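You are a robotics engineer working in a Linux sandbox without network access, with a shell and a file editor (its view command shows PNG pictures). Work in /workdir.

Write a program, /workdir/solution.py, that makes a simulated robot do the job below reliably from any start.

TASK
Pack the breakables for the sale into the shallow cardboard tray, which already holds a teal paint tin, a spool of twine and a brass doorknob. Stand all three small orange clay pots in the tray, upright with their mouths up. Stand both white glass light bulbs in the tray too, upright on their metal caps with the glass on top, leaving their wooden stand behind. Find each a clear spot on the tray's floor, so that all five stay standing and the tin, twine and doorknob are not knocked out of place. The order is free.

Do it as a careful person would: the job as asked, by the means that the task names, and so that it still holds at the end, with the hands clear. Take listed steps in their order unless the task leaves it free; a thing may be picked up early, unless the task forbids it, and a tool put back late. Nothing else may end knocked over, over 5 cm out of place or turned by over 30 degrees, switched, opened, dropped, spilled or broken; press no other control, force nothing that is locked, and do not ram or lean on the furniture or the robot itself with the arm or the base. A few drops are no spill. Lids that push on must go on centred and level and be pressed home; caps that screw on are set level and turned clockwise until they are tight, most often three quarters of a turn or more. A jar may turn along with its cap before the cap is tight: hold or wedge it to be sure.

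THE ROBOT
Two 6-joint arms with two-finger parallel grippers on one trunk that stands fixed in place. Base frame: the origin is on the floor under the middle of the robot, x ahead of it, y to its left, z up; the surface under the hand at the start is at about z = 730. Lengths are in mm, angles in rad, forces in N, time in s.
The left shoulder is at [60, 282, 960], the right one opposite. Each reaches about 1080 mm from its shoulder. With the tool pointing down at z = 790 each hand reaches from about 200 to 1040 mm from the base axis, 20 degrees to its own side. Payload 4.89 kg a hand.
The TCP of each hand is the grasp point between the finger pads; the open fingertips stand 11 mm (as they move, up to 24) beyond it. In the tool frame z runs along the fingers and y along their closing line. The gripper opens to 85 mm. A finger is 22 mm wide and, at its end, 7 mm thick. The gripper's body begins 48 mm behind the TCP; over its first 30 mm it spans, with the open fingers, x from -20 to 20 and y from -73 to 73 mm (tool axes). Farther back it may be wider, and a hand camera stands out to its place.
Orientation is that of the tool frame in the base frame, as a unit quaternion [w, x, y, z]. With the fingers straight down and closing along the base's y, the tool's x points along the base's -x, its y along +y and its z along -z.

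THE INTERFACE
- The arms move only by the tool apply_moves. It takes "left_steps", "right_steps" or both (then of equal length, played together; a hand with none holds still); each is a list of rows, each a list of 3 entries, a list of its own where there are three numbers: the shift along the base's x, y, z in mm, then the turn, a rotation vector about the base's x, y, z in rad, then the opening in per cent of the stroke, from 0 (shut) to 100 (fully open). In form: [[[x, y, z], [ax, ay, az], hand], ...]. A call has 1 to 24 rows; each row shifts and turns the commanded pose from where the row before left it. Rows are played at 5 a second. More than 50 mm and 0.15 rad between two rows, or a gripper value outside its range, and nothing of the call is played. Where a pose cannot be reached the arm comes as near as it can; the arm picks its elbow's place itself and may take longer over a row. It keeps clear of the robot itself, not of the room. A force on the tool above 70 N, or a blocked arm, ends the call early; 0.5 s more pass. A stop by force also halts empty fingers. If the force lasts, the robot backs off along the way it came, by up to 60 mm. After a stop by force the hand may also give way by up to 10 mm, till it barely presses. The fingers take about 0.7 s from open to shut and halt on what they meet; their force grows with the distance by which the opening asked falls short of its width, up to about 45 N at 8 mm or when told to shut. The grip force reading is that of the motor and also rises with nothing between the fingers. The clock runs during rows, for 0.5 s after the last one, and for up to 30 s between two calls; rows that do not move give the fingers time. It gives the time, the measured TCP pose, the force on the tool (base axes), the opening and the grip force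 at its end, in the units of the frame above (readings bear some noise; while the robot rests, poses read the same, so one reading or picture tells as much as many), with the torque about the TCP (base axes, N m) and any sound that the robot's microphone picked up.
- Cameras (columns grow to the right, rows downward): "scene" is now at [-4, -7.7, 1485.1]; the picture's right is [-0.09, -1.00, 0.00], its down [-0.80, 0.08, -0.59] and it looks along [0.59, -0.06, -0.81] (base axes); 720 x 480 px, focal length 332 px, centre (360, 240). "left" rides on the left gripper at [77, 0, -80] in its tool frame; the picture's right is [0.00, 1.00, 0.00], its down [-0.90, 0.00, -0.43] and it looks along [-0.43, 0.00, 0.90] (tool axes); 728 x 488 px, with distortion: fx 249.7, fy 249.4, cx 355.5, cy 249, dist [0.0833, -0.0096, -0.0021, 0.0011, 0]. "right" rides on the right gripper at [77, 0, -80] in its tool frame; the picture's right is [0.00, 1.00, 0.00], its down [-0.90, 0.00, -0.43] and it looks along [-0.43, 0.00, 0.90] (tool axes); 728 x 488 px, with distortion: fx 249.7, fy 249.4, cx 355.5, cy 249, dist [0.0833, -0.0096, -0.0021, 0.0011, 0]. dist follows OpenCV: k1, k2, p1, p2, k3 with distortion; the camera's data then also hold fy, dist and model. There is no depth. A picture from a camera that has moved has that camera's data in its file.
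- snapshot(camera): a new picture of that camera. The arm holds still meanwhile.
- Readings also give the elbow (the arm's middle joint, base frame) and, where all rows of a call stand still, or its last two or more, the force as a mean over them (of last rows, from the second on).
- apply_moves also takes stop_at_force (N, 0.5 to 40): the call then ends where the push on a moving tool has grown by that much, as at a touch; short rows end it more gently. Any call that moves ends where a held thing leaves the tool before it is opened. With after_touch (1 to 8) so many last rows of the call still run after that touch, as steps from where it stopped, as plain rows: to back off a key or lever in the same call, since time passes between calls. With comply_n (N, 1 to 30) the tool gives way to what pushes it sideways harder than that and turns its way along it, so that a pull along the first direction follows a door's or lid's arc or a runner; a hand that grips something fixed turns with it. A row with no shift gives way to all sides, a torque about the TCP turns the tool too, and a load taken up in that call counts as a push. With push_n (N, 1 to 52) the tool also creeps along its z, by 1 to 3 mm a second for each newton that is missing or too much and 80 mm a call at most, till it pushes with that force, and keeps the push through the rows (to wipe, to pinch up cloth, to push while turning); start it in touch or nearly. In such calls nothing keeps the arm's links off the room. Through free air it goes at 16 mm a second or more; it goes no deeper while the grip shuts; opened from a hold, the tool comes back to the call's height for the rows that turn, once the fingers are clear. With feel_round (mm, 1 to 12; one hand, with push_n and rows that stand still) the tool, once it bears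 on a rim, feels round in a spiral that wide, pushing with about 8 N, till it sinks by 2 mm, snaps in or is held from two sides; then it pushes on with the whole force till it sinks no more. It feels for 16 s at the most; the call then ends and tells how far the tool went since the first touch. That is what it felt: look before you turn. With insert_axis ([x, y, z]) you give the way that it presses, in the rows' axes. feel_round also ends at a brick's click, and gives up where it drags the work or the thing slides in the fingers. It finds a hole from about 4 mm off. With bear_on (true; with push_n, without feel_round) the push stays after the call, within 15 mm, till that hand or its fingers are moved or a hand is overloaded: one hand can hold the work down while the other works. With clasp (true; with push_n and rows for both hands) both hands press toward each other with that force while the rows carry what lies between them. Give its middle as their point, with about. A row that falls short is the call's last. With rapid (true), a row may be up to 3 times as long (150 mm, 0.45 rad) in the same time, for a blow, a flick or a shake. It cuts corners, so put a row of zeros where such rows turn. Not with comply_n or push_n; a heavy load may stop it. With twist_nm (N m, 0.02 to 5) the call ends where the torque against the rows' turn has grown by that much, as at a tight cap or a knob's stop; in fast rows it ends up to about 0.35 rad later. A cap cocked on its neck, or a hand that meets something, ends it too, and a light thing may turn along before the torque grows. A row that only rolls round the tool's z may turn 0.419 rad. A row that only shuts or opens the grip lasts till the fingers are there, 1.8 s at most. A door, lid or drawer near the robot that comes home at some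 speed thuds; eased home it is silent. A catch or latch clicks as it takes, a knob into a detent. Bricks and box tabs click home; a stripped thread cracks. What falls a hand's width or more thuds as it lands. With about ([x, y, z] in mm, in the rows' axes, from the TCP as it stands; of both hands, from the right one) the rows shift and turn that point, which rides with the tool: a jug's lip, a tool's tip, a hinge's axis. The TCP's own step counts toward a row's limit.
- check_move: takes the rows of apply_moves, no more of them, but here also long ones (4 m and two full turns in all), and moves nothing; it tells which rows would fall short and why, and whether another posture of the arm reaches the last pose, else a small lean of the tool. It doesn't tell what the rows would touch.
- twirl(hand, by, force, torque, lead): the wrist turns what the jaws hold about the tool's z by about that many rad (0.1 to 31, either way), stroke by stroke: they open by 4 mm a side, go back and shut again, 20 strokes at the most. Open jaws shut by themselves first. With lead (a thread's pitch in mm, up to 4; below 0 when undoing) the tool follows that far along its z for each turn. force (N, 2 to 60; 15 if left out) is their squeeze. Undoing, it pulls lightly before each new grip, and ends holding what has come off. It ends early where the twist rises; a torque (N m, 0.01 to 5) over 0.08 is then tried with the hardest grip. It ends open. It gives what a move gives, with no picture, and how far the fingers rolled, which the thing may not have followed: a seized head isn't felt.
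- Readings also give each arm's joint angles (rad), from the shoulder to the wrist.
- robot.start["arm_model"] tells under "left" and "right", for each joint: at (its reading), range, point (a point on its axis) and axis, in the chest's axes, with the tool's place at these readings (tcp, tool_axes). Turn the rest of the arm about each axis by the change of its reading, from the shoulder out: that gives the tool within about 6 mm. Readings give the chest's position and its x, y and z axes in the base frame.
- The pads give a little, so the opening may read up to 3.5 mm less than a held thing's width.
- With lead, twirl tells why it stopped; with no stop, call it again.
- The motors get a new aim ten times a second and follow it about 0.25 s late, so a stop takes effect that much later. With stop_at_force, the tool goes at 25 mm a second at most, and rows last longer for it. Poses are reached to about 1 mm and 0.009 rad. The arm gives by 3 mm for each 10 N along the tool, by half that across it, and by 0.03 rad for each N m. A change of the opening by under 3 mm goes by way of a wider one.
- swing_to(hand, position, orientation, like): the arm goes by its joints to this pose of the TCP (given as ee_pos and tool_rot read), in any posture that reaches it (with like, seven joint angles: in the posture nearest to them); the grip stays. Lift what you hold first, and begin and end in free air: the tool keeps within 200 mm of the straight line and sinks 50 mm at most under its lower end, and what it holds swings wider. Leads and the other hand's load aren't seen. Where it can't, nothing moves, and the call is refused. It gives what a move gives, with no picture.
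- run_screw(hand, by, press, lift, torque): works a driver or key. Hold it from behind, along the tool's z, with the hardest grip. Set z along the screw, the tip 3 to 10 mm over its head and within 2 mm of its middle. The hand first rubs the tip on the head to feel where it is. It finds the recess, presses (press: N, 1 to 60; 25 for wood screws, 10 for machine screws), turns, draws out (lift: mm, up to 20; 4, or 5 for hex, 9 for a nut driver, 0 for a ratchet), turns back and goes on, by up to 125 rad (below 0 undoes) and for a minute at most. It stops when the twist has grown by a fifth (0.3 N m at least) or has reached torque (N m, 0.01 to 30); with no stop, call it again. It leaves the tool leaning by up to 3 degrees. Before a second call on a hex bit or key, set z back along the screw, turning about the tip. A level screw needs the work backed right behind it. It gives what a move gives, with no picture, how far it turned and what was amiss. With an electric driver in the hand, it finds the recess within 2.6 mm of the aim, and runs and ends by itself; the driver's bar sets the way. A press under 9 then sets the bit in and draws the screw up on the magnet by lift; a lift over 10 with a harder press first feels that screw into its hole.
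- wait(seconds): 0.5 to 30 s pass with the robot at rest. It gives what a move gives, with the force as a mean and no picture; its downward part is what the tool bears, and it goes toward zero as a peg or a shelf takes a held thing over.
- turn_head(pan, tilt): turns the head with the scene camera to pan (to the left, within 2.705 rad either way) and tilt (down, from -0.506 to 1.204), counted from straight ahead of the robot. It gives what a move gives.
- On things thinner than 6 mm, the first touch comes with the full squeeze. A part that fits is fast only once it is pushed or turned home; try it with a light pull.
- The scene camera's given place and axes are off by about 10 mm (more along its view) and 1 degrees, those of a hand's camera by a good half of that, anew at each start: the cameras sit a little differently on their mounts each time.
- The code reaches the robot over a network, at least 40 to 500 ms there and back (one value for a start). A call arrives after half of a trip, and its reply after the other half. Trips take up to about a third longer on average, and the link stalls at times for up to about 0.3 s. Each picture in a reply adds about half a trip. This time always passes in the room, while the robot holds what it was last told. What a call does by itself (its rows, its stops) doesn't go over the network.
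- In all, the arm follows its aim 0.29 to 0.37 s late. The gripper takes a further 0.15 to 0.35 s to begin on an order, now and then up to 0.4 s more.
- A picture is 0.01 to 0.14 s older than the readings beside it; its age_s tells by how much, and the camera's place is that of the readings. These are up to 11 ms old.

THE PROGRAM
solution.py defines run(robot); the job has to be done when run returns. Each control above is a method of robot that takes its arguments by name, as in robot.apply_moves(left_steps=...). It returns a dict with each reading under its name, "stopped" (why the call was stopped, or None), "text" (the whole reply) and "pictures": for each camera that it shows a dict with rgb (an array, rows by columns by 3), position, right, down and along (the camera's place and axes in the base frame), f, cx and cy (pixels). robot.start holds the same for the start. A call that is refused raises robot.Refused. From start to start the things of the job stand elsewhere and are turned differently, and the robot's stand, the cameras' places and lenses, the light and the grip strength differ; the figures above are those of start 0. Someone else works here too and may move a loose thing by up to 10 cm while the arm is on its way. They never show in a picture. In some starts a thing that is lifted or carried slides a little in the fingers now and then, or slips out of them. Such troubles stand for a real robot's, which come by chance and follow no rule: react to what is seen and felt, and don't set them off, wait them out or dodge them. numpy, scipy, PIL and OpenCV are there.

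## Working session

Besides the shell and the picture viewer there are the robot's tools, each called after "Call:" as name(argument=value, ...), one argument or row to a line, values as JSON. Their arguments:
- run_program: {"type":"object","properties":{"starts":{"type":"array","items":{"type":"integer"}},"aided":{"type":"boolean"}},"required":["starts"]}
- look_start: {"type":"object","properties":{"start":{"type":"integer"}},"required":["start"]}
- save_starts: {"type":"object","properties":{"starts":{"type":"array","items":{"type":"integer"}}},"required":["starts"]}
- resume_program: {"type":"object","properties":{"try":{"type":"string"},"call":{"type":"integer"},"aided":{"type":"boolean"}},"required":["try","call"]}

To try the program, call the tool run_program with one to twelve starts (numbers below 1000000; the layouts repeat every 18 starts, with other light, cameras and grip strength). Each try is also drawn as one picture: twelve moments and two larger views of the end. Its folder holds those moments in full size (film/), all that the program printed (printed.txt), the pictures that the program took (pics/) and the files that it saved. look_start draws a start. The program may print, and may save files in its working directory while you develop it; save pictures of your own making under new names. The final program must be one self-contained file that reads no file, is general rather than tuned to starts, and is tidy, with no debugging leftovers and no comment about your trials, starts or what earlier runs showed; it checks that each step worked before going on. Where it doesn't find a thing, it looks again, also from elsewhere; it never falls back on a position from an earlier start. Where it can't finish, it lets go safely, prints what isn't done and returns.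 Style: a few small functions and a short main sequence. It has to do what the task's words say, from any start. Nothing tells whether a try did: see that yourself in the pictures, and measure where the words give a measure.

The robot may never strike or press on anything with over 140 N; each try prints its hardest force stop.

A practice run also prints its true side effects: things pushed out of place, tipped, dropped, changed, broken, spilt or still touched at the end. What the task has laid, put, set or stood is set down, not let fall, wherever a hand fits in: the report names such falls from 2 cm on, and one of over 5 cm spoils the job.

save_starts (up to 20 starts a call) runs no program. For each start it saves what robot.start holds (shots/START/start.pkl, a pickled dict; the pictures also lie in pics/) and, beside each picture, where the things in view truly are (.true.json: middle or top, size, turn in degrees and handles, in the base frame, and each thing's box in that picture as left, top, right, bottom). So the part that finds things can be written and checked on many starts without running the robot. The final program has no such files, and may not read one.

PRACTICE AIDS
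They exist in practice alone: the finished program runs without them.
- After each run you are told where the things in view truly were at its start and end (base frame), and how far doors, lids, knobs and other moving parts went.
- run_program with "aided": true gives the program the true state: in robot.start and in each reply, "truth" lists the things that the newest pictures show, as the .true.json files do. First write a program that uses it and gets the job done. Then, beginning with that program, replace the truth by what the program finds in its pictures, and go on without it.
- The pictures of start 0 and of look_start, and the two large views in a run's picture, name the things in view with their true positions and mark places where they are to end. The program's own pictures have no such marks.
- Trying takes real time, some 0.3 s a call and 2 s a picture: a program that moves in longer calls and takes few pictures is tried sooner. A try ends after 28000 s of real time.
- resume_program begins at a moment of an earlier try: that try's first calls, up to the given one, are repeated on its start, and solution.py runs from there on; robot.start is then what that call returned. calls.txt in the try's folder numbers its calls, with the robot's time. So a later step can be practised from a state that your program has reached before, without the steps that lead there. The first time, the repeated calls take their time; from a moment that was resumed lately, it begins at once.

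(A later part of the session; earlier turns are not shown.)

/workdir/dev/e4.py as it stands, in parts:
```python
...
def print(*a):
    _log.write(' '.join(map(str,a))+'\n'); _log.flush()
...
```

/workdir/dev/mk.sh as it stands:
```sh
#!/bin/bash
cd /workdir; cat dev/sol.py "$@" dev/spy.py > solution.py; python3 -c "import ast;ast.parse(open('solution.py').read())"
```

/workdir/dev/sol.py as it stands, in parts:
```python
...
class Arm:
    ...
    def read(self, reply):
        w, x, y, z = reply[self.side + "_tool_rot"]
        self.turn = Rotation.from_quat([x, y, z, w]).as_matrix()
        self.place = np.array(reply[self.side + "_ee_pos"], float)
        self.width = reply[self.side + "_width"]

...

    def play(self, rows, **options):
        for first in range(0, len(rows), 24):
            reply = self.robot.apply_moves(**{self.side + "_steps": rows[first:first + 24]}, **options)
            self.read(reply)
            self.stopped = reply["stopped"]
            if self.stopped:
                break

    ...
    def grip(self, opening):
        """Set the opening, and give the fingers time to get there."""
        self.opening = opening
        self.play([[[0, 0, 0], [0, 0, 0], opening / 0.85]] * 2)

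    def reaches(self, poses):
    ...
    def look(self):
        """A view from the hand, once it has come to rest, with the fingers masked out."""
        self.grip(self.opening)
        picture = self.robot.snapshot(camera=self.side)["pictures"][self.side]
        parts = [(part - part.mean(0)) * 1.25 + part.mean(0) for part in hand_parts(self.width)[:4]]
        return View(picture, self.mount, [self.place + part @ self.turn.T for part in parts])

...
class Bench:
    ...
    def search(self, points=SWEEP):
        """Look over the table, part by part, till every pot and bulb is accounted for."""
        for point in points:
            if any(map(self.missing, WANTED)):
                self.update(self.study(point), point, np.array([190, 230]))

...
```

View /workdir/v.png

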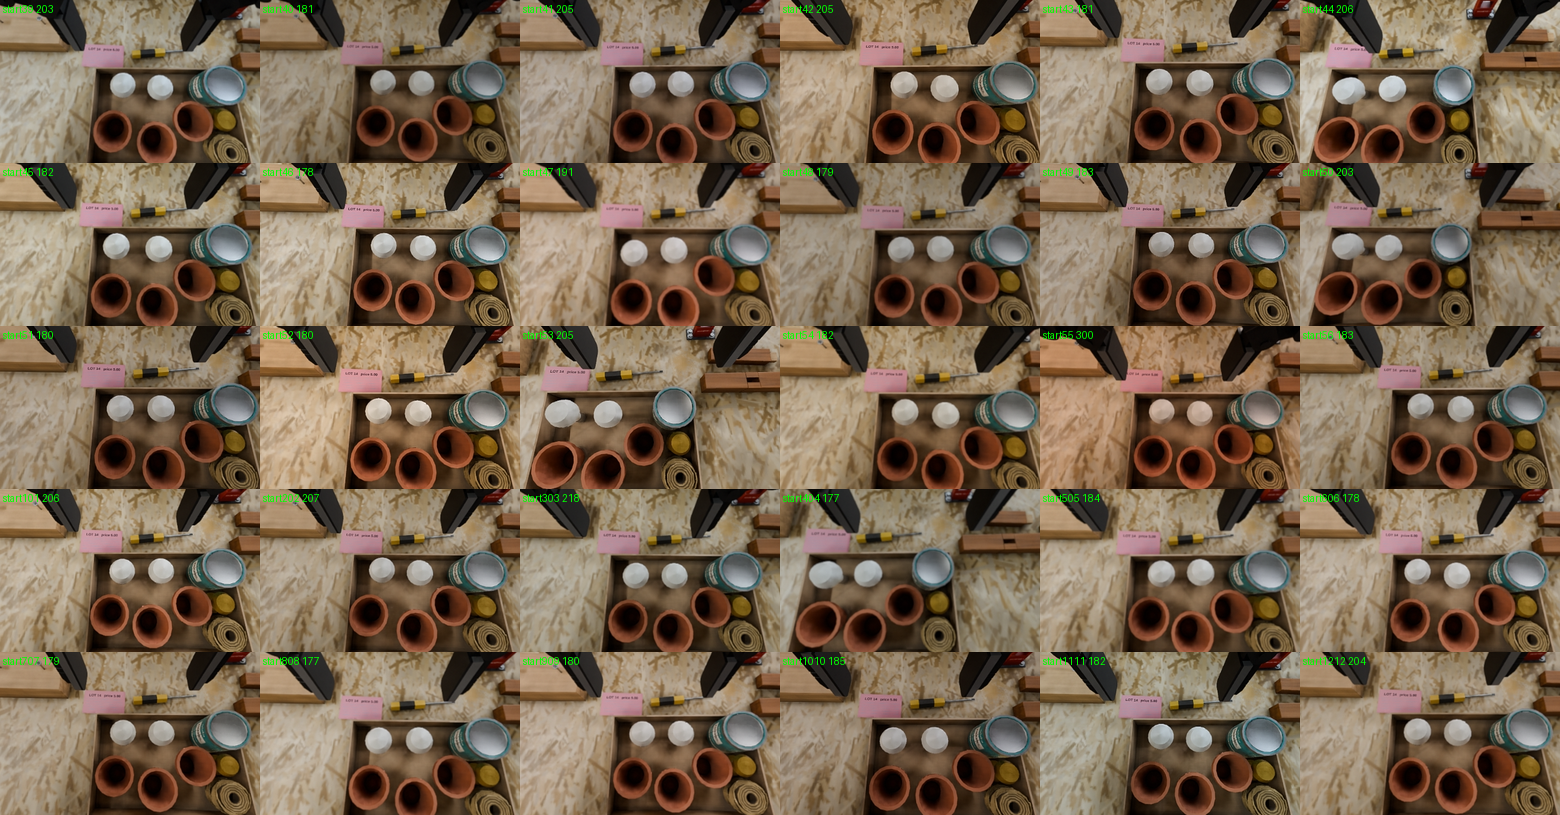

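View /workdir/v2.png

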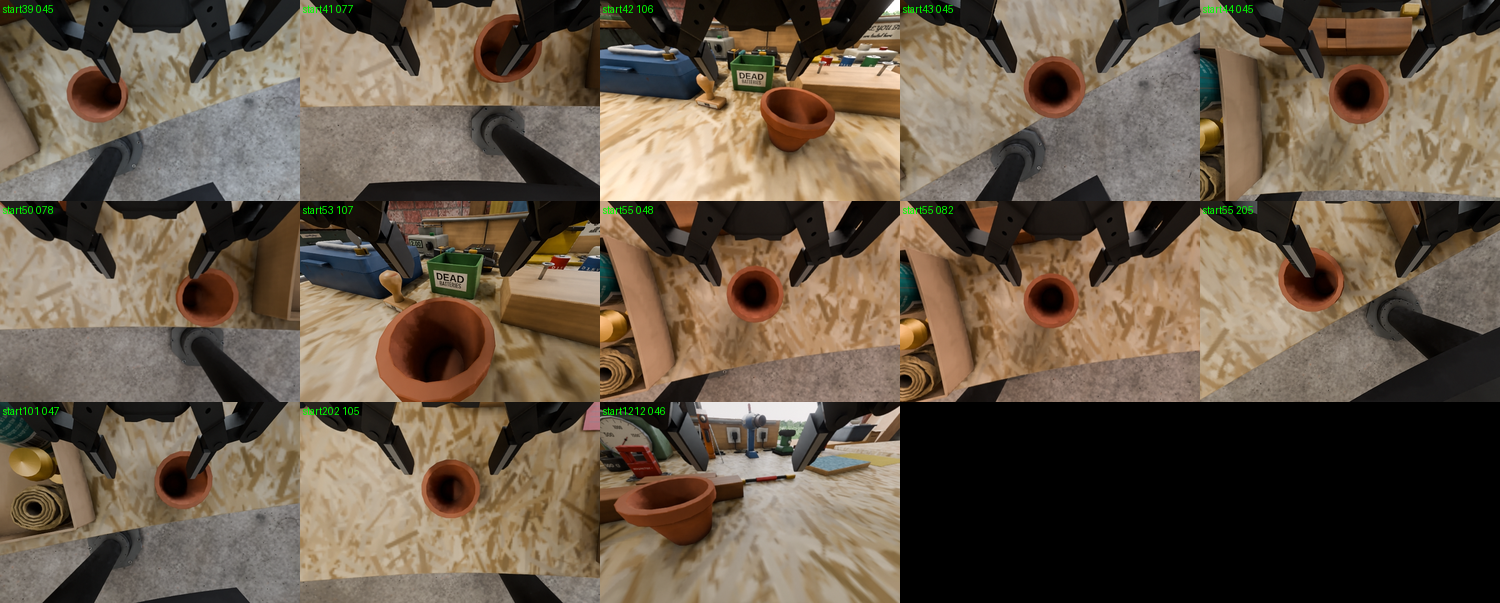

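```bash
cd /workdir && python - <<'EOF'
import glob, os
for d in ['017_start43','017_start44','018_start47','024_start202','024_start303','018_start56']:
    calls=[l.split() for l in open('runs/%s/calls.txt'%d)]
    t=[float(c[1]) for c in calls]; k=''.join(c[3][0] for c in calls)
    pics=sorted(os.path.basename(f) for f in glob.glob('runs/%s/pics/*.png'%d) if not os.path.basename(f).startswith('000'))
    sn=[i for i,x in enumerate(k) if x=='s']
    print(d)
    for n,i in enumerate(sn):
        if k[i-4:i]=='caaa':
            print('   ',i+1,pics[n],' '.join('%s%.1f'%('' if k[j]=='a' else k[j],t[j]-t[j-1]) for j in range(i+1,sn[n+1]+1)),'->',pics[n+1])
EOF
```

```text
017_start43
    38 045_right.png 3.2 1.4 1.6 1.3 3.7 5.3 1.0 s0.1 -> 056_right.png
    63 077_left.png 0.9 3.3 1.7 1.5 1.1 1.6 4.1 2.1 1.5 1.5 1.3 2.3 1.1 s0.0 -> 095_left.png
    87 106_left.png 3.2 1.7 1.4 1.1 3.4 5.4 2.2 1.5 1.5 1.2 1.9 1.1 s0.1 -> 122_left.png
    110 134_left.png 0.9 3.7 2.3 1.5 1.1 2.5 3.9 2.2 1.6 1.5 1.1 2.1 1.1 s0.1 -> 150_left.png
    135 163_right.png 3.7 2.1 1.5 1.1 2.7 4.0 2.1 1.5 1.5 1.1 2.5 1.0 s0.1 -> 178_right.png
017_start44
    38 045_right.png 3.4 1.6 1.7 0.8 1.7 1.5 1.2 1.5 1.2 s0.1 -> 057_right.png
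    64 077_right.png 3.4 1.5 1.6 1.4 3.1 5.6 2.0 1.5 1.6 1.3 3.2 1.2 s0.1 -> 094_right.png
    88 108_left.png 3.2 1.6 1.5 1.2 2.3 4.2 1.7 1.6 1.5 1.4 2.3 1.2 s0.1 -> 124_left.png
    111 135_left.png 3.4 1.6 1.6 1.2 3.3 4.7 1.8 1.6 1.5 1.4 1.9 1.2 s0.1 -> 150_left.png
    134 161_left.png 1.1 3.9 1.8 1.5 1.2 2.5 4.2 2.2 1.5 1.6 1.1 2.2 1.1 s0.1 -> 177_left.png
    158 188_left.png 4.1 1.5 1.6 1.1 2.6 4.1 1.9 1.4 1.5 1.2 2.5 1.2 s0.1 -> 203_left.png
018_start47
    38 045_right.png 0.9 3.1 1.6 1.7 1.2 3.3 5.4 0.9 1.3 1.4 1.5 1.2 3.0 1.1 s0.1 -> 065_right.png
    73 087_left.png 0.9 3.1 1.4 1.5 1.1 2.6 4.9 1.8 1.4 1.5 1.2 2.3 1.0 s0.1 -> 105_left.png
    97 116_left.png 0.9 3.1 1.6 1.4 1.1 3.7 5.1 1.8 1.5 1.5 1.2 1.9 1.0 s0.1 -> 134_left.png
    121 145_left.png 3.9 2.0 1.5 1.0 2.5 4.0 1.9 1.4 1.5 1.0 2.4 1.1 s0.0 -> 160_left.png
    145 173_right.png 3.7 2.2 1.5 1.1 2.5 4.0 2.1 1.4 1.5 1.0 2.2 1.0 s0.1 -> 188_right.png
024_start202
    38 045_right.png 1.1 3.2 1.8 1.5 1.4 3.4 5.6 2.0 1.6 1.6 1.3 3.2 1.2 s0.1 -> 064_right.png
    63 077_left.png 3.3 1.8 1.5 1.2 2.0 4.2 1.8 1.5 1.6 1.4 2.8 1.2 s0.1 -> 093_left.png
    86 105_left.png 3.3 1.6 1.6 0.8 1.6 1.6 1.2 1.4 1.2 s0.0 -> 117_left.png
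    112 135_left.png 3.3 1.7 1.6 1.2 3.0 4.4 2.2 1.6 1.6 1.4 1.9 1.2 s0.1 -> 150_left.png
    135 161_left.png 4.1 2.4 1.6 1.2 2.4 4.0 2.4 1.5 1.6 1.2 2.5 1.2 s0.0 -> 176_left.png
    159 189_right.png 3.9 2.4 2.3 1.2 2.6 4.2 2.1 1.8 1.5 1.2 2.4 1.2 s0.1 -> 204_right.png
024_start303
    38 045_right.png 0.9 3.1 1.5 1.5 1.3 3.1 5.6 2.1 1.5 1.5 1.3 3.1 1.1 s0.1 -> 064_right.png
    63 077_left.png 3.3 1.5 1.5 1.1 2.6 2.4 1.6 4.1 1.6 1.5 1.5 1.3 1.5 1.1 s0.0 -> 096_left.png
    98 118_left.png 3.1 1.5 1.5 1.1 2.1 4.1 2.1 1.5 1.5 1.2 2.3 1.1 s0.1 -> 134_left.png
    121 145_left.png 1.0 3.0 1.7 1.5 1.1 4.0 4.6 1.6 2.4 1.5 1.3 1.9 1.1 s0.0 -> 161_left.png
    145 172_left.png 1.0 3.9 1.7 1.5 1.2 3.1 4.1 2.2 1.5 1.5 1.3 2.1 1.1 s0.1 -> 188_left.png
    170 201_right.png 4.0 1.4 1.5 1.1 2.5 3.9 2.0 1.5 1.5 1.1 2.0 1.1 s0.1 -> 215_right.png
018_start56
    38 047_right.png 1.5 3.6 1.8 1.8 1.6 2.9 5.9 1.2 2.3 1.8 1.8 1.7 2.4 1.4 s0.4 -> 067_right.png
    64 081_left.png 3.8 1.9 1.8 1.4 2.2 4.5 1.9 1.9 1.7 1.6 2.6 1.5 s0.3 -> 097_left.png
    87 109_left.png 3.6 1.8 1.8 1.4 3.4 4.7 2.4 1.9 1.8 1.6 2.2 1.4 s0.4 -> 125_left.png
    110 136_left.png 1.4 4.0 1.8 1.9 1.4 2.8 4.4 2.4 1.8 1.8 1.4 2.6 1.4 s0.4 -> 152_left.png
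    135 165_right.png 4.2 1.8 1.8 1.4 2.8 4.4 2.0 1.8 1.8 1.4 2.2 1.4 s0.4 -> 180_right.png
```

View /workdir/runs/024_start303/film.png

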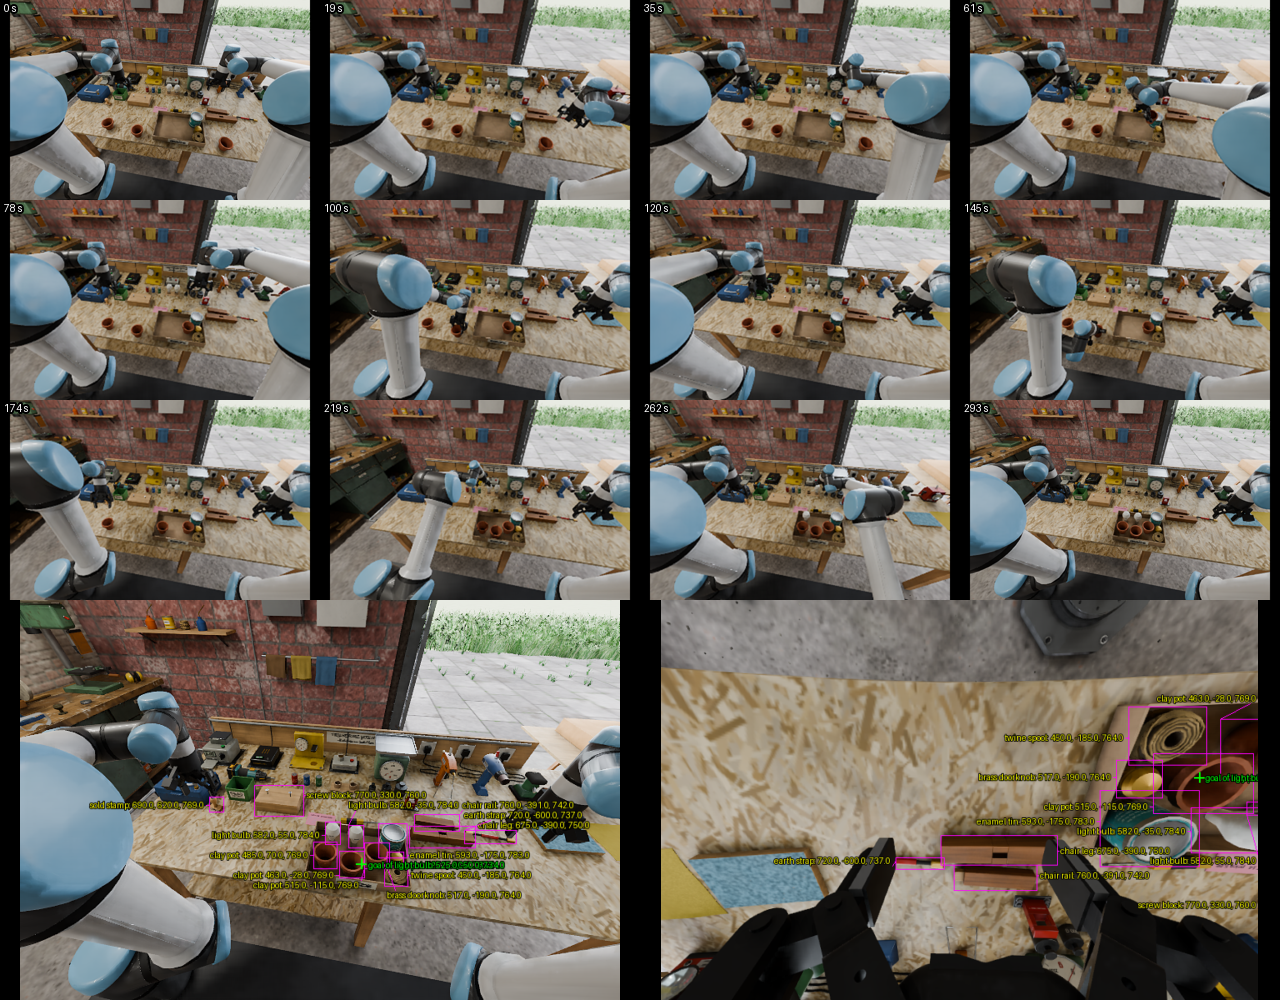

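```bash
cd /workdir && cat > solution.py <<'EOF'
def run(robot):
    r = robot.start
    for c in ('left', 'right'):
        print(c, r[c+'_ee_pos'], r[c+'_tool_rot'], 'w', r[c+'_width'], 'g', r[c+'_gripper_force'], 'F', r[c+'_contact_force'], r[c+'_joint angles'])
    print('stopped:', r.get('stopped'), '| last line:', r['text'].splitlines()[-1][:300])
    print([(o.get('centre'), o.get('tilt')) for o in r.get('truth') or [] if o['name'] == 'clay pot'])
EOF
```

```text
(no output)
```

Call:
resume_program(
  try="024_start303",
  call=68,
  aided=true,
)

```text
start 303: the program ran to its end; ended at 105 s after 0 calls; force stops 0; side effects: claypot is still touched; picture: runs/025_start303/film.png
truly, at the start (base frame, mm): clay pot middle [428.0, -357.0, 765.0], turned -6.0 degrees; cob tray top [525.0, -50.0, 734.0], turned -90.0 degrees; clay pot middle [429.0, 245.0, 765.0], turned -133.0 degrees; clay pot middle [452.0, 482.0, 765.0], turned -137.0 degrees; light bulb middle [950.0, 70.0, 788.0], turned -90.0 degrees; light bulb middle [950.0, -10.0, 788.0], turned -90.0 degrees; enamel tin middle [593.0, -175.0, 783.0], turned 180.0 degrees; twine spool middle [450.0, -185.0, 764.0], turned 180.0 degrees; brass doorknob middle [517.0, -190.0, 764.0], turned 180.0 degrees; chair leg middle [675.0, -390.0, 750.0], turned -90.0 degrees; chair rail middle [760.0, -391.0, 742.0], turned 176.0 degrees; left screw middle [770.0, 385.0, 806.0], slid to 0.0 (shut 0.0, open 24.0); right screw middle [770.0, 275.0, 806.0], slid to 0.0 (shut 0.0, open 24.0); screw block middle [770.0, 330.0, 760.0], turned -90.0 degrees; iron weight middle [950.0, -250.0, 764.0], turned -90.0 degrees; long screwdriver middle [709.0, -61.0, 742.0], turned -85.0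 degrees
truly, at the end (base frame, mm): clay pot middle [515.0, -115.0, 769.0], turned 84.0 degrees; cob tray top [525.0, -50.0, 734.0], turned -90.0 degrees; clay pot middle [494.0, 72.0, 850.0], turned -173.0 degrees; clay pot middle [452.0, 482.0, 765.0], turned -137.0 degrees; light bulb middle [950.0, 70.0, 788.0], turned -90.0 degrees; enamel tin middle [593.0, -175.0, 783.0], turned 180.0 degrees; twine spool middle [450.0, -185.0, 764.0], turned 180.0 degrees; brass doorknob middle [517.0, -190.0, 764.0], turned 180.0 degrees; cob tray middle [525.0, -50.0, 757.0], turned -90.0 degrees; sale ticket middle [700.0, 120.0, 731.0], turned -92.0 degrees; long screwdriver middle [709.0, -61.0, 742.0], turned -85.0 degrees; chair leg middle [675.0, -390.0, 750.0], turned -90.0 degrees; right screw middle [770.0, 275.0, 806.0], slid to 0.0 (shut 0.0, open 24.0); earth strap middle [720.0, -600.0, 737.0], turned -95.0 degrees; screw block middle [770.0, 330.0, 760.0], turned -90.0 degrees; chair rail middle [760.0, -391.0, 742.0], turned 176.0 degrees
truly, parts that move: left screw slides from 0 (shut) to 24 (open) mm: 0 at the start, 0 to 0 on the way, 0 at the end; right screw slides from 0 (shut) to 24 (open) mm: 0 at the start, 0 to 0 on the way, 0 at the end; spring scale pan slides from 0 (shut) to 24 (open) mm: 0.1 at the start, 0.1 to 0.1 on the way, 0.1 at the end
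left [492.1, 72.2, 876.6] [-0.224, 0.483, 0.836, 0.13] w 73.6 g 29.5 F [-0.4, -0.4, -0.4] [0.541, 0.553, 0.0, 1.524, 1.611, 1.817, -0.447]
right [482.5, -480.0, 1019.9] [0.0, -0.001, 1.0, 0.002] w 85.1 g 0.0 F [-0.8, 0.1, -0.5] [-0.463, -0.162, 0.0, 2.037, 1.873, 1.567, -0.464]
stopped: None | last line: head pan, tilt: [0.18, 0.724]
[([515.0, -115.0, 769.0], 0), ([494.0, 72.0, 850.0], 3), ([452.0, 482.0, 765.0], 0)]
```

Call:
resume_program(
  try="024_start202",
  call=90,
  aided=true,
)

```text
start 202: the program ran to its end; ended at 143 s after 0 calls; force stops 0; side effects: none; picture: runs/026_start202/film.png
truly, at the start (base frame, mm): clay pot middle [424.0, -469.0, 765.0], turned 166.0 degrees; cob tray top [475.0, -100.0, 734.0], turned -90.0 degrees; clay pot middle [566.0, 243.0, 765.0], turned 92.0 degrees; clay pot middle [505.0, 379.0, 765.0], turned -108.0 degrees; light bulb middle [900.0, 20.0, 788.0], turned -90.0 degrees; light bulb middle [900.0, -60.0, 788.0], turned -90.0 degrees; enamel tin middle [543.0, -225.0, 783.0], turned 180.0 degrees; twine spool middle [400.0, -235.0, 764.0], turned 180.0 degrees; brass doorknob middle [467.0, -240.0, 764.0], turned 180.0 degrees; right screw middle [720.0, 225.0, 806.0], slid to 0.0 (shut 0.0, open 24.0); left screw middle [720.0, 335.0, 806.0], slid to 0.0 (shut 0.0, open 24.0); chair leg middle [625.0, -440.0, 750.0], turned -90.0 degrees; cob tray middle [475.0, -100.0, 757.0], turned -90.0 degrees; screw block middle [720.0, 280.0, 760.0], turned -90.0 degrees; sale ticket middle [650.0, 70.0, 731.0], turned -92.0 degrees; long screwdriver middle [659.0, -111.0, 742.0], turned -85.0 degrees
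truly, at the end (base frame, mm): clay pot middle [467.0, -156.0, 769.0], turned -97.0 degrees; cob tray top [475.0, -100.0, 734.0], turned -90.0 degrees; clay pot middle [446.0, 27.0, 769.0], turned 56.0 degrees; clay pot middle [516.0, 385.0, 765.0], turned -110.0 degrees; light bulb middle [900.0, 20.0, 788.0], turned -90.0 degrees; light bulb middle [900.0, -60.0, 788.0], turned -90.0 degrees; enamel tin middle [543.0, -225.0, 783.0], turned 180.0 degrees; twine spool middle [400.0, -235.0, 764.0], turned 180.0 degrees; brass doorknob middle [467.0, -240.0, 764.0], turned 180.0 degrees; left screw middle [720.0, 335.0, 806.0], slid to 0.0 (shut 0.0, open 24.0); sold stamp middle [640.0, 570.0, 769.0], turned -100.0 degrees; screw block middle [720.0, 280.0, 760.0], turned -90.0 degrees; right screw middle [720.0, 225.0, 806.0], slid to 0.0 (shut 0.0, open 24.0); dead battery box middle [760.0, 490.0, 767.0], turned -90.0 degrees; chair leg middle [625.0, -440.0, 750.0], turned -90.0 degrees; cash box lock middle [674.0, 660.0, 820.0], turned to 0.0 degrees (shut 0.0, open 90.0)
truly, parts that move: right screw slides from 0 (shut) to 24 (open) mm: 0 at the start, 0 to 0 on the way, 0 at the end; left screw slides from 0 (shut) to 24 (open) mm: 0 at the start, 0 to 0 on the way, 0 at the end; cash box lock turns from 0 (shut) to 90 (open) degrees: 0 at the start, 0 to 0 on the way, 0 at the end; spring scale pan slides from 0 (shut) to 24 (open) mm: 0.1 at the start, 0.1 to 0.1 on the way, 0.1 at the end
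left [506.7, 378.8, 818.0] [-0.261, -0.001, 0.965, 0.001] w 62.6 g 0.0 F [0.1, 0.2, 0.4] [-0.164, 0.44, 0.0, 1.883, 1.801, 1.655, -0.14]
right [479.3, -481.0, 1022.1] [-0.001, -0.001, 1.0, -0.002] w 85.4 g 0.1 F [-0.3, -0.4, -0.2] [-0.464, -0.173, 0.0, 2.04, 1.868, 1.574, -0.466]
stopped: stopped in row 2 (left hand): the held thing left the tool; the commanded pose is now the measured one | last line: stopped in row 2 (left hand): the held thing left the tool; the commanded pose is now the measured one
[([467.0, -156.0, 769.0], 0), ([446.0, 27.0, 769.0], 0), ([516.0, 385.0, 765.0], 0)]
```

Call:
resume_program(
  try="017_start44",
  call=42,
  aided=true,
)

```text
start 44: the program ran to its end; ended at 60 s after 0 calls; force stops 0; side effects: none; picture: runs/027_start44/film.png
truly, at the start (base frame, mm): clay pot middle [527.0, -375.0, 765.0], turned 78.0 degrees; cob tray top [475.0, 0.0, 734.0], turned -90.0 degrees; clay pot middle [407.0, 389.0, 765.0], turned 27.0 degrees; clay pot middle [480.0, 522.0, 765.0], turned -24.0 degrees; light bulb middle [900.0, 120.0, 788.0], turned -90.0 degrees; light bulb middle [900.0, 40.0, 788.0], turned -90.0 degrees; enamel tin middle [543.0, -125.0, 783.0], turned 180.0 degrees; twine spool middle [400.0, -135.0, 764.0], turned 180.0 degrees; brass doorknob middle [467.0, -140.0, 764.0], turned 180.0 degrees; long screwdriver middle [659.0, -11.0, 742.0], turned -85.0 degrees; right screw middle [720.0, 325.0, 806.0], slid to 0.0 (shut 0.0, open 24.0); left screw middle [720.0, 435.0, 806.0], slid to 0.0 (shut 0.0, open 24.0); cob tray middle [475.0, 0.0, 757.0], turned -90.0 degrees; screw block middle [720.0, 380.0, 760.0], turned -90.0 degrees; chair leg middle [625.0, -340.0, 750.0], turned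 -90.0 degrees; chair rail middle [710.0, -341.0, 742.0], turned 176.0 degrees
truly, at the end (base frame, mm): clay pot middle [528.0, -370.0, 765.0], turned 64.0 degrees; cob tray top [475.0, 0.0, 734.0], turned -90.0 degrees; clay pot middle [407.0, 389.0, 765.0], turned 27.0 degrees; clay pot middle [480.0, 522.0, 765.0], turned -24.0 degrees; light bulb middle [900.0, 120.0, 788.0], turned -90.0 degrees; light bulb middle [900.0, 40.0, 788.0], turned -90.0 degrees; enamel tin middle [543.0, -125.0, 783.0], turned 180.0 degrees; twine spool middle [400.0, -135.0, 764.0], turned 180.0 degrees; brass doorknob middle [467.0, -140.0, 764.0], turned 180.0 degrees; chair leg middle [625.0, -340.0, 750.0], turned -90.0 degrees; chair rail middle [710.0, -341.0, 742.0], turned 176.0 degrees; earth strap middle [670.0, -550.0, 737.0], turned -95.0 degrees; left screw middle [720.0, 435.0, 806.0], slid to 0.0 (shut 0.0, open 24.0); right screw middle [720.0, 325.0, 806.0], slid to 0.0 (shut 0.0, open 24.0); screw block middle [720.0, 380.0, 760.0], turned -90.0 degrees; sold stamp middle [640.0, 670.0, 769.0], turned -100.0 degrees
truly, parts that move: right screw slides from 0 (shut) to 24 (open) mm: 0 at the start, 0 to 0 on the way, 0 at the end; left screw slides from 0 (shut) to 24 (open) mm: 0 at the start, 0 to 0 on the way, 0 at the end; spring scale pan slides from 0 (shut) to 24 (open) mm: 0.1 at the start, 0.1 to 0.1 on the way, 0.1 at the end
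left [520.5, 438.4, 1028.5] [-0.089, -0.003, 0.996, 0.0] w 85.1 g 0.1 F [0.1, -0.3, -0.8] [-0.307, 0.017, 0.0, 1.813, 1.663, 1.623, -0.298]
right [527.7, -376.1, 818.0] [-0.258, -0.001, 0.966, -0.002] w 62.0 g 0.0 F [-0.1, -0.8, 0.1] [-0.152, 0.475, 0.0, 1.822, 1.782, 1.651, -0.134]
stopped: stopped in row 1 (right hand): the held thing left the tool; the commanded pose is now the measured one | last line: stopped in row 1 (right hand): the held thing left the tool; the commanded pose is now the measured one
[([528.0, -370.0, 765.0], 0), ([407.0, 389.0, 765.0], 0), ([480.0, 522.0, 765.0], 0)]
```

Call:
resume_program(
  try="018_start55",
  call=69,
  aided=true,
)

```text
start 55: the program ran to its end; ended at 124 s after 0 calls; force stops 0; side effects: claypot is still touched; picture: runs/028_start55/film.png
truly, at the start (base frame, mm): clay pot middle [477.0, -471.0, 765.0], turned 106.0 degrees; cob tray top [475.0, -100.0, 734.0], turned -90.0 degrees; clay pot middle [353.0, 204.0, 765.0], turned -102.0 degrees; clay pot middle [563.0, 187.0, 765.0], turned 176.0 degrees; light bulb middle [900.0, 20.0, 788.0], turned -90.0 degrees; light bulb middle [900.0, -60.0, 788.0], turned -90.0 degrees; enamel tin middle [543.0, -225.0, 783.0], turned 180.0 degrees; twine spool middle [400.0, -235.0, 764.0], turned 180.0 degrees; brass doorknob middle [467.0, -240.0, 764.0], turned 180.0 degrees; left screw middle [720.0, 335.0, 806.0], slid to 0.0 (shut 0.0, open 24.0); right screw middle [720.0, 225.0, 806.0], slid to 0.0 (shut 0.0, open 24.0); screw block middle [720.0, 280.0, 760.0], turned -90.0 degrees; chair leg middle [625.0, -440.0, 750.0], turned -90.0 degrees; dead battery box middle [760.0, 490.0, 767.0], turned -90.0 degrees; cob tray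 middle [475.0, -100.0, 757.0], turned -90.0 degrees; torch battery middle [894.0, 250.0, 760.0], turned -84.0 degrees
truly, at the end (base frame, mm): clay pot middle [481.0, -474.0, 795.0], turned 95.0 degrees; cob tray top [475.0, -100.0, 734.0], turned -90.0 degrees; clay pot middle [353.0, 204.0, 765.0], turned -102.0 degrees; clay pot middle [563.0, 187.0, 765.0], turned 176.0 degrees; light bulb middle [900.0, 20.0, 788.0], turned -90.0 degrees; light bulb middle [900.0, -60.0, 788.0], turned -90.0 degrees; enamel tin middle [543.0, -225.0, 783.0], turned 180.0 degrees; twine spool middle [400.0, -235.0, 764.0], turned 180.0 degrees; brass doorknob middle [467.0, -240.0, 764.0], turned 180.0 degrees; chair leg middle [625.0, -440.0, 750.0], turned -90.0 degrees; chair rail middle [710.0, -441.0, 742.0], turned 176.0 degrees; earth strap middle [670.0, -650.0, 737.0], turned -95.0 degrees; left screw middle [720.0, 335.0, 806.0], slid to 0.0 (shut 0.0, open 24.0); sold stamp middle [640.0, 570.0, 769.0], turned -100.0 degrees; cash box key middle [674.0, 660.0, 838.0], turned 180.0 degrees; cash box lock middle [674.0, 660.0, 820.0], turned to 0.0 degrees (shut 0.0, open 90.0)
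truly, parts that move: left screw slides from 0 (shut) to 24 (open) mm: 0 at the start, 0 to 0 on the way, 0 at the end; right screw slides from 0 (shut) to 24 (open) mm: 0 at the start, 0 to 0 on the way, 0 at the end; cash box lock turns from 0 (shut) to 90 (open) degrees: 0 at the start, 0 to 0 on the way, 0 at the end
left [519.9, 438.5, 1029.9] [-0.085, -0.001, 0.996, 0.001] w 85.1 g 0.2 F [-0.3, -1.0, 0.2] [-0.307, 0.014, 0.0, 1.815, 1.667, 1.625, -0.3]
right [480.2, -474.2, 819.4] [-0.257, 0.084, 0.962, 0.026] w 76.2 g 23.9 F [-0.1, 0.3, -1.2] [-0.391, 0.389, 0.0, 1.958, 1.834, 1.672, -0.19]
stopped: None | last line: head pan, tilt: [-0.332, 0.908]
[([481.0, -474.0, 795.0], 0), ([353.0, 204.0, 765.0], 0), ([563.0, 187.0, 765.0], 0)]
```

Call:
resume_program(
  try="018_start55",
  call=124,
  aided=true,
)

```text
start 55: the program ran to its end; ended at 229 s after 0 calls; force stops 0; side effects: claypot is still touched; claypot was dropped, not set down; clay pot was let fall 12 cm into its place; picture: runs/029_start55/film.png
truly, at the start (base frame, mm): clay pot middle [477.0, -471.0, 765.0], turned 106.0 degrees; cob tray top [475.0, -100.0, 734.0], turned -90.0 degrees; clay pot middle [353.0, 204.0, 765.0], turned -102.0 degrees; clay pot middle [563.0, 187.0, 765.0], turned 176.0 degrees; light bulb middle [900.0, 20.0, 788.0], turned -90.0 degrees; light bulb middle [900.0, -60.0, 788.0], turned -90.0 degrees; enamel tin middle [543.0, -225.0, 783.0], turned 180.0 degrees; twine spool middle [400.0, -235.0, 764.0], turned 180.0 degrees; brass doorknob middle [467.0, -240.0, 764.0], turned 180.0 degrees; left screw middle [720.0, 335.0, 806.0], slid to 0.0 (shut 0.0, open 24.0); right screw middle [720.0, 225.0, 806.0], slid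 to 0.0 (shut 0.0, open 24.0); screw block middle [720.0, 280.0, 760.0], turned -90.0 degrees; chair leg middle [625.0, -440.0, 750.0], turned -90.0 degrees; dead battery box middle [760.0, 490.0, 767.0], turned -90.0 degrees; cob tray middle [475.0, -100.0, 757.0], turned -90.0 degrees; torch battery middle [894.0, 250.0, 760.0], turned -84.0 degrees
truly, at the end (base frame, mm): clay pot middle [471.0, -159.0, 769.0], turned -174.0 degrees; cob tray top [475.0, -100.0, 734.0], turned -90.0 degrees; clay pot middle [353.0, 204.0, 765.0], turned -102.0 degrees; clay pot middle [562.0, 184.0, 862.0], turned 176.0 degrees; light bulb middle [900.0, 20.0, 788.0], turned -90.0 degrees; light bulb middle [900.0, -60.0, 788.0], turned -90.0 degrees; enamel tin middle [543.0, -225.0, 783.0], turned 180.0 degrees; twine spool middle [400.0, -235.0, 764.0], turned 180.0 degrees; brass doorknob middle [467.0, -240.0, 764.0], turned 180.0 degrees; right screw middle [720.0, 225.0, 806.0], slid to 0.0 (shut 0.0, open 24.0); cob tray middle [475.0, -100.0, 757.0], turned -90.0 degrees; sale ticket middle [650.0, 70.0, 731.0], turned -92.0 degrees; long screwdriver middle [659.0, -111.0, 742.0], turned -85.0 degrees; screw block middle [720.0, 280.0, 760.0], turned -90.0 degrees; left screw middle [720.0, 335.0, 806.0], slid to 0.0 (shut 0.0, open 24.0); chair leg middle [625.0, -440.0, 750.0], turned -90.0 degrees
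truly, parts that move: left screw slides from 0 (shut) to 24 (open) mm: 0 at the start, 0 to 0 on the way, 0 at the end; right screw slides from 0 (shut) to 24 (open) mm: 0 at the start, 0 to 0 on the way, 0 at the end; cash box lock turns from 0 (shut) to 90 (open) degrees: 0 at the start, 0 to 0 on the way, 0 at the end
left [560.5, 185.3, 883.1] [0.254, 0.166, 0.952, -0.045] w 74.8 g 24.7 F [-0.3, -1.0, -1.1] [0.148, 0.258, 0.0, 2.299, 3.07, 1.473, -0.171]
right [535.6, -137.2, 911.2] [-0.239, 0.967, 0.027, 0.09] w 85.4 g 0.2 F [0.3, 0.1, 0.3] [0.082, 0.18, 0.0, 2.183, 2.587, 1.103, -3.061]
stopped: None | last line: head pan, tilt: [-0.332, 0.908]
[([471.0, -159.0, 769.0], 0), ([353.0, 204.0, 765.0], 0), ([562.0, 184.0, 862.0], 0)]
```

Call:
resume_program(
  try="017_start43",
  call=41,
  aided=true,
)

```text
start 43: the program ran to its end; ended at 58 s after 0 calls; force stops 0; side effects: claypot is still touched; picture: runs/030_start43/film.png
truly, at the start (base frame, mm): clay pot middle [363.0, -564.0, 765.0], turned 91.0 degrees; cob tray top [475.0, -50.0, 734.0], turned -90.0 degrees; clay pot middle [376.0, 358.0, 765.0], turned 146.0 degrees; clay pot middle [543.0, 231.0, 765.0], turned 118.0 degrees; light bulb middle [900.0, 70.0, 788.0], turned -90.0 degrees; light bulb middle [900.0, -10.0, 788.0], turned -90.0 degrees; enamel tin middle [543.0, -175.0, 783.0], turned 180.0 degrees; twine spool middle [400.0, -185.0, 764.0], turned 180.0 degrees; brass doorknob middle [467.0, -190.0, 764.0], turned 180.0 degrees; right screw middle [720.0, 275.0, 806.0], slid to 0.0 (shut 0.0, open 24.0); sale ticket middle [650.0, 120.0, 731.0], turned -92.0 degrees; screw block middle [720.0, 330.0, 760.0], turned -90.0 degrees; earth strap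 middle [670.0, -600.0, 737.0], turned -95.0 degrees; cob tray middle [475.0, -50.0, 757.0], turned -90.0 degrees; long screwdriver middle [659.0, -61.0, 742.0], turned -85.0 degrees; chair leg middle [625.0, -390.0, 750.0], turned -90.0 degrees
truly, at the end (base frame, mm): clay pot middle [364.0, -567.0, 775.0], turned 81.0 degrees; cob tray top [475.0, -50.0, 734.0], turned -90.0 degrees; clay pot middle [376.0, 358.0, 765.0], turned 146.0 degrees; clay pot middle [543.0, 231.0, 765.0], turned 118.0 degrees; light bulb middle [900.0, 70.0, 788.0], turned -90.0 degrees; light bulb middle [900.0, -10.0, 788.0], turned -90.0 degrees; enamel tin middle [543.0, -175.0, 783.0], turned 180.0 degrees; twine spool middle [400.0, -185.0, 764.0], turned 180.0 degrees; brass doorknob middle [467.0, -190.0, 764.0], turned 180.0 degrees; earth strap middle [670.0, -600.0, 737.0], turned -95.0 degrees; chair leg middle [625.0, -390.0, 750.0], turned -90.0 degrees; right screw middle [720.0, 275.0, 806.0], slid to 0.0 (shut 0.0, open 24.0); sold stamp middle [640.0, 620.0, 769.0], turned -100.0 degrees; screw block middle [720.0, 330.0, 760.0], turned -90.0 degrees; cash box key middle [674.0, 710.0, 838.0], turned 180.0 degrees; cash box lock middle [674.0, 710.0, 820.0], turned to 0.0 degrees (shut 0.0, open 90.0)
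truly, parts that move: right screw slides from 0 (shut) to 24 (open) mm: 0 at the start, 0 to 0 on the way, 0 at the end; cash box lock turns from 0 (shut) to 90 (open) degrees: 0 at the start, 0 to 0 on the way, 0 at the end; spring scale pan slides from 0 (shut) to 24 (open) mm: 0.1 at the start, 0.1 to 0.1 on the way, 0.1 at the end
left [519.3, 439.5, 1030.3] [-0.088, -0.002, 0.996, 0.002] w 85.0 g 0.0 F [0.6, -0.9, 0.6] [-0.309, 0.014, 0.0, 1.815, 1.662, 1.625, -0.3]
right [360.9, -564.5, 817.3] [-0.249, 0.252, 0.933, 0.069] w 74.3 g 42.7 F [0.2, 0.4, -2.1] [-0.77, 0.22, 0.0, 2.218, 1.929, 1.688, -0.211]
stopped: None | last line: head pan, tilt: [-0.257, 0.785]
[([364.0, -567.0, 775.0], 1), ([376.0, 358.0, 765.0], 0), ([543.0, 231.0, 765.0], 0)]
```

```bash
cd /workdir && cp dev/sol.py solution.py && python - <<'EOF'
import glob, re, numpy as np
A=[];B=[];S=[]
for f in sorted(glob.glob('runs/01[369]_start*/log.txt')):
    L=open(f).read().splitlines(); put=None; poses=[]
    for l in L:
        if l.startswith('plan'):
            put=np.array([float(x) for x in re.search(r'-> \[([^\]]*)\]',l).group(1).split()]); poses=[]
        m=re.match(r'  #(\d+) t[\d.]+ \w+ \[([^\]]*)\]',l)
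        if m: poses.append(np.array([float(x) for x in m.group(2).split(',')]))
        if l.startswith('down True'):
            near=[p for p in poses if np.linalg.norm((p-put)[:2])<15]
            A.append(np.linalg.norm((near[0]-put)[:2])); B.append(np.linalg.norm((near[1]-put)[:2]))
            S.append(((near[0]-put)[:2]@(near[1]-put)[:2])/max(A[-1]*B[-1],1e-6))
A,B,S=map(np.array,(A,B,S))
print(len(A),'level error after the carry: median %.1f max %.1f; after the descent: median %.1f max %.1f'%(np.median(A),A.max(),np.median(B),B.max()))
k=A>3; print('where over 3 mm:',A[k].round(1),B[k].round(1),'cos',S[k].round(1))
EOF
```

```text
45 level error after the carry: median 2.0 max 5.4; after the descent: median 1.6 max 5.0
where over 3 mm: [3.5 3.7 3.  5.4 5.2 3.4 3.7 3.6 3.6] [1.8 0.4 3.  4.8 4.5 3.  1.5 3.1 1.1] cos [-0.7 -1.  -1.  -0.8 -0.8 -0.8 -1.  -1.  -0.1]
```

```bash
cd /workdir && python - <<'EOF'
s=open('dev/sol.py').read()
s=s.replace('''    def play(self, rows, **options):
        for first in range(0, len(rows), 24):
''','''    def play(self, rows=(), **options):
        """Play the rows, then pause, so that the arm and the fingers are at rest when they are read."""
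        rows = [*rows] + [[[0, 0, 0], [0, 0, 0], self.opening / 0.85]] * 2
        for first in range(0, len(rows), 24):
''')
s=s.replace('''        """Set the opening, and give the fingers time to get there."""
        self.opening = opening
        self.play([[[0, 0, 0], [0, 0, 0], opening / 0.85]] * 2)
''','''        self.opening = opening
        self.play()
''')
s=s.replace('''        self.grip(self.opening)
        picture =''','''        self.play()
        picture =''')
open('dev/sol.py','w').write(s)
EOF
diff dev/sol_v2.py dev/sol.py; dev/mk.sh
```

```text
384c384,386
<     def play(self, rows, **options):
---
>     def play(self, rows=(), **options):
>         """Play the rows, then pause, so that the arm and the fingers are at rest when they are read."""
>         rows = [*rows] + [[[0, 0, 0], [0, 0, 0], self.opening / 0.85]] * 2
401d402
<         """Set the opening, and give the fingers time to get there."""
403c404
<         self.play([[[0, 0, 0], [0, 0, 0], opening / 0.85]] * 2)
---
>         self.play()
428c429
<         self.grip(self.opening)
---
>         self.play()
```

Call:
run_program(
  starts=[303,34],
  aided=true,
)

```text
start 303: the program ran to its end; ended at 296 s after 175 calls; force stops 0; side effects: none; picture: runs/031_start303/film.png
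truly, at the start (base frame, mm): clay pot middle [428.0, -357.0, 765.0], turned -6.0 degrees; cob tray top [525.0, -50.0, 734.0], turned -90.0 degrees; clay pot middle [429.0, 245.0, 765.0], turned -133.0 degrees; clay pot middle [452.0, 482.0, 765.0], turned -137.0 degrees; light bulb middle [950.0, 70.0, 788.0], turned -90.0 degrees; light bulb middle [950.0, -10.0, 788.0], turned -90.0 degrees; enamel tin middle [593.0, -175.0, 783.0], turned 180.0 degrees; twine spool middle [450.0, -185.0, 764.0], turned 180.0 degrees; brass doorknob middle [517.0, -190.0, 764.0], turned 180.0 degrees; chair leg middle [675.0, -390.0, 750.0], turned -90.0 degrees; chair rail middle [760.0, -391.0, 742.0], turned 176.0 degrees; left screw middle [770.0, 385.0, 806.0], slid to 0.0 (shut 0.0, open 24.0); right screw middle [770.0, 275.0, 806.0], slid to 0.0 (shut 0.0, open 24.0); screw block middle [770.0, 330.0, 760.0], turned -90.0 degrees; iron weight middle [950.0, -250.0, 764.0], turned -90.0 degrees; long screwdriver middle [709.0, -61.0, 742.0], turned -85.0 degrees
truly, at the end (base frame, mm): clay pot middle [515.0, -114.0, 769.0], turned 84.0 degrees; cob tray top [525.0, -50.0, 734.0], turned -90.0 degrees; clay pot middle [487.0, 73.0, 769.0], turned -172.0 degrees; clay pot middle [467.0, -29.0, 769.0], turned 162.0 degrees; light bulb middle [588.0, 56.0, 784.0], turned -80.0 degrees; light bulb middle [586.0, -31.0, 784.0], turned -89.0 degrees; enamel tin middle [593.0, -175.0, 783.0], turned 180.0 degrees; twine spool middle [450.0, -185.0, 764.0], turned 180.0 degrees; brass doorknob middle [517.0, -190.0, 764.0], turned 180.0 degrees; chair leg middle [675.0, -390.0, 750.0], turned -90.0 degrees; sold stamp middle [690.0, 620.0, 769.0], turned -100.0 degrees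; left screw middle [770.0, 385.0, 806.0], slid to 0.0 (shut 0.0, open 24.0); earth strap middle [720.0, -600.0, 737.0], turned -95.0 degrees; chair rail middle [760.0, -391.0, 742.0], turned 176.0 degrees; right screw middle [770.0, 275.0, 806.0], slid to 0.0 (shut 0.0, open 24.0); screw block middle [770.0, 330.0, 760.0], turned -90.0 degrees
truly, parts that move: left screw slides from 0 (shut) to 24 (open) mm: 0 at the start, 0 to 0 on the way, 0 at the end; right screw slides from 0 (shut) to 24 (open) mm: 0 at the start, 0 to 0 on the way, 0 at the end; spring scale pan slides from 0 (shut) to 24 (open) mm: 0.1 at the start, 0.1 to 0.1 on the way, 0.1 at the end; cash box handle turns from 0 (shut) to 90 (open) degrees: -0 at the start, -0 to -0 on the way, -0 at the end; cash box lock turns from 0 (shut) to 90 (open) degrees: 0 at the start, 0 to 0 on the way, 0 at the end; cell tester probe slides from 0 (shut) to 22 (open) mm: -0 at the start, -0 to -0 on the way, -0 at the end; bulb tester test key slides from 0 (shut) to 4 (open) mm: -0 at the start, -0 to -0 on the way, -0 at the end
Done: 3 of 3 pots seen standing in the tray.
Done: 2 of 2 bulbs seen standing in the tray.
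cpu 14

start 34: the program ran to its end; ended at 310 s after 163 calls; force stops 0; side effects: none; picture: runs/031_start34/film.png
truly, at the start (base frame, mm): clay pot middle [456.0, -432.0, 765.0], turned -106.0 degrees; cob tray top [575.0, -50.0, 734.0], turned -90.0 degrees; clay pot middle [461.0, 240.0, 765.0], turned 144.0 degrees; clay pot middle [597.0, 496.0, 765.0], turned -81.0 degrees; light bulb middle [1000.0, 70.0, 788.0], turned -90.0 degrees; light bulb middle [1000.0, -10.0, 788.0], turned -90.0 degrees; enamel tin middle [643.0, -175.0, 783.0], turned 180.0 degrees; twine spool middle [500.0, -185.0, 764.0], turned 180.0 degrees; brass doorknob middle [567.0, -190.0, 764.0], turned 180.0 degrees; chair leg middle [725.0, -390.0, 750.0], turned -90.0 degrees; right screw middle [820.0, 275.0, 806.0], slid to 0.0 (shut 0.0, open 24.0); cob tray middle [575.0, -50.0, 757.0], turned -90.0 degrees; left screw middle [820.0, 385.0, 806.0], slid to 0.0 (shut 0.0, open 24.0); chair rail middle [810.0, -391.0, 742.0], turned 176.0 degrees; screw block middle [820.0, 330.0, 760.0], turned -90.0 degrees; sale ticket middle [750.0, 120.0, 731.0], turned -92.0 degrees
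truly, at the end (base frame, mm): clay pot middle [566.0, -110.0, 769.0], turned -7.0 degrees; cob tray top [575.0, -50.0, 734.0], turned -90.0 degrees; clay pot middle [538.0, 72.0, 769.0], turned 104.0 degrees; clay pot middle [516.0, -23.0, 769.0], turned -141.0 degrees; light bulb middle [637.0, 59.0, 784.0], turned -80.0 degrees; light bulb middle [630.0, -31.0, 784.0], turned 20.0 degrees; enamel tin middle [643.0, -175.0, 783.0], turned 180.0 degrees; twine spool middle [500.0, -185.0, 764.0], turned 180.0 degrees; brass doorknob middle [567.0, -190.0, 764.0], turned 180.0 degrees; chair leg middle [725.0, -390.0, 750.0], turned -90.0 degrees; sold stamp middle [740.0, 620.0, 769.0], turned -100.0 degrees; earth strap middle [770.0, -600.0, 737.0], turned -95.0 degrees; chair rail middle [810.0, -391.0, 742.0], turned 176.0 degrees
truly, parts that move: right screw slides from 0 (shut) to 24 (open) mm: 0 at the start, 0 to 0 on the way, 0 at the end; left screw slides from 0 (shut) to 24 (open) mm: 0 at the start, 0 to 0 on the way, 0 at the end; cash box lock turns from 0 (shut) to 90 (open) degrees: 0 at the start, 0 to 0 on the way, 0 at the end; cash box handle turns from 0 (shut) to 90 (open) degrees: -0 at the start, -0 to -0 on the way, -0 at the end; cash box lid turns from 0 (shut) to 108 (open) degrees: -0 at the start, -0 to -0 on the way, -0 at the end; cell tester probe slides from 0 (shut) to 22 (open) mm: -0 at the start, -0 to -0 on the way, -0 at the end; bulb tester test key slides from 0 (shut) to 4 (open) mm: -0 at the start, -0 to -0 on the way, -0 at the end; spring scale pan slides from 0 (shut) to 24 (open) mm: 0.1 at the start, 0.1 to 0.1 on the way, 0.1 at the end
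Done: 3 of 3 pots seen standing in the tray.
Done: 2 of 2 bulbs seen standing in the tray.
cpu 13
```

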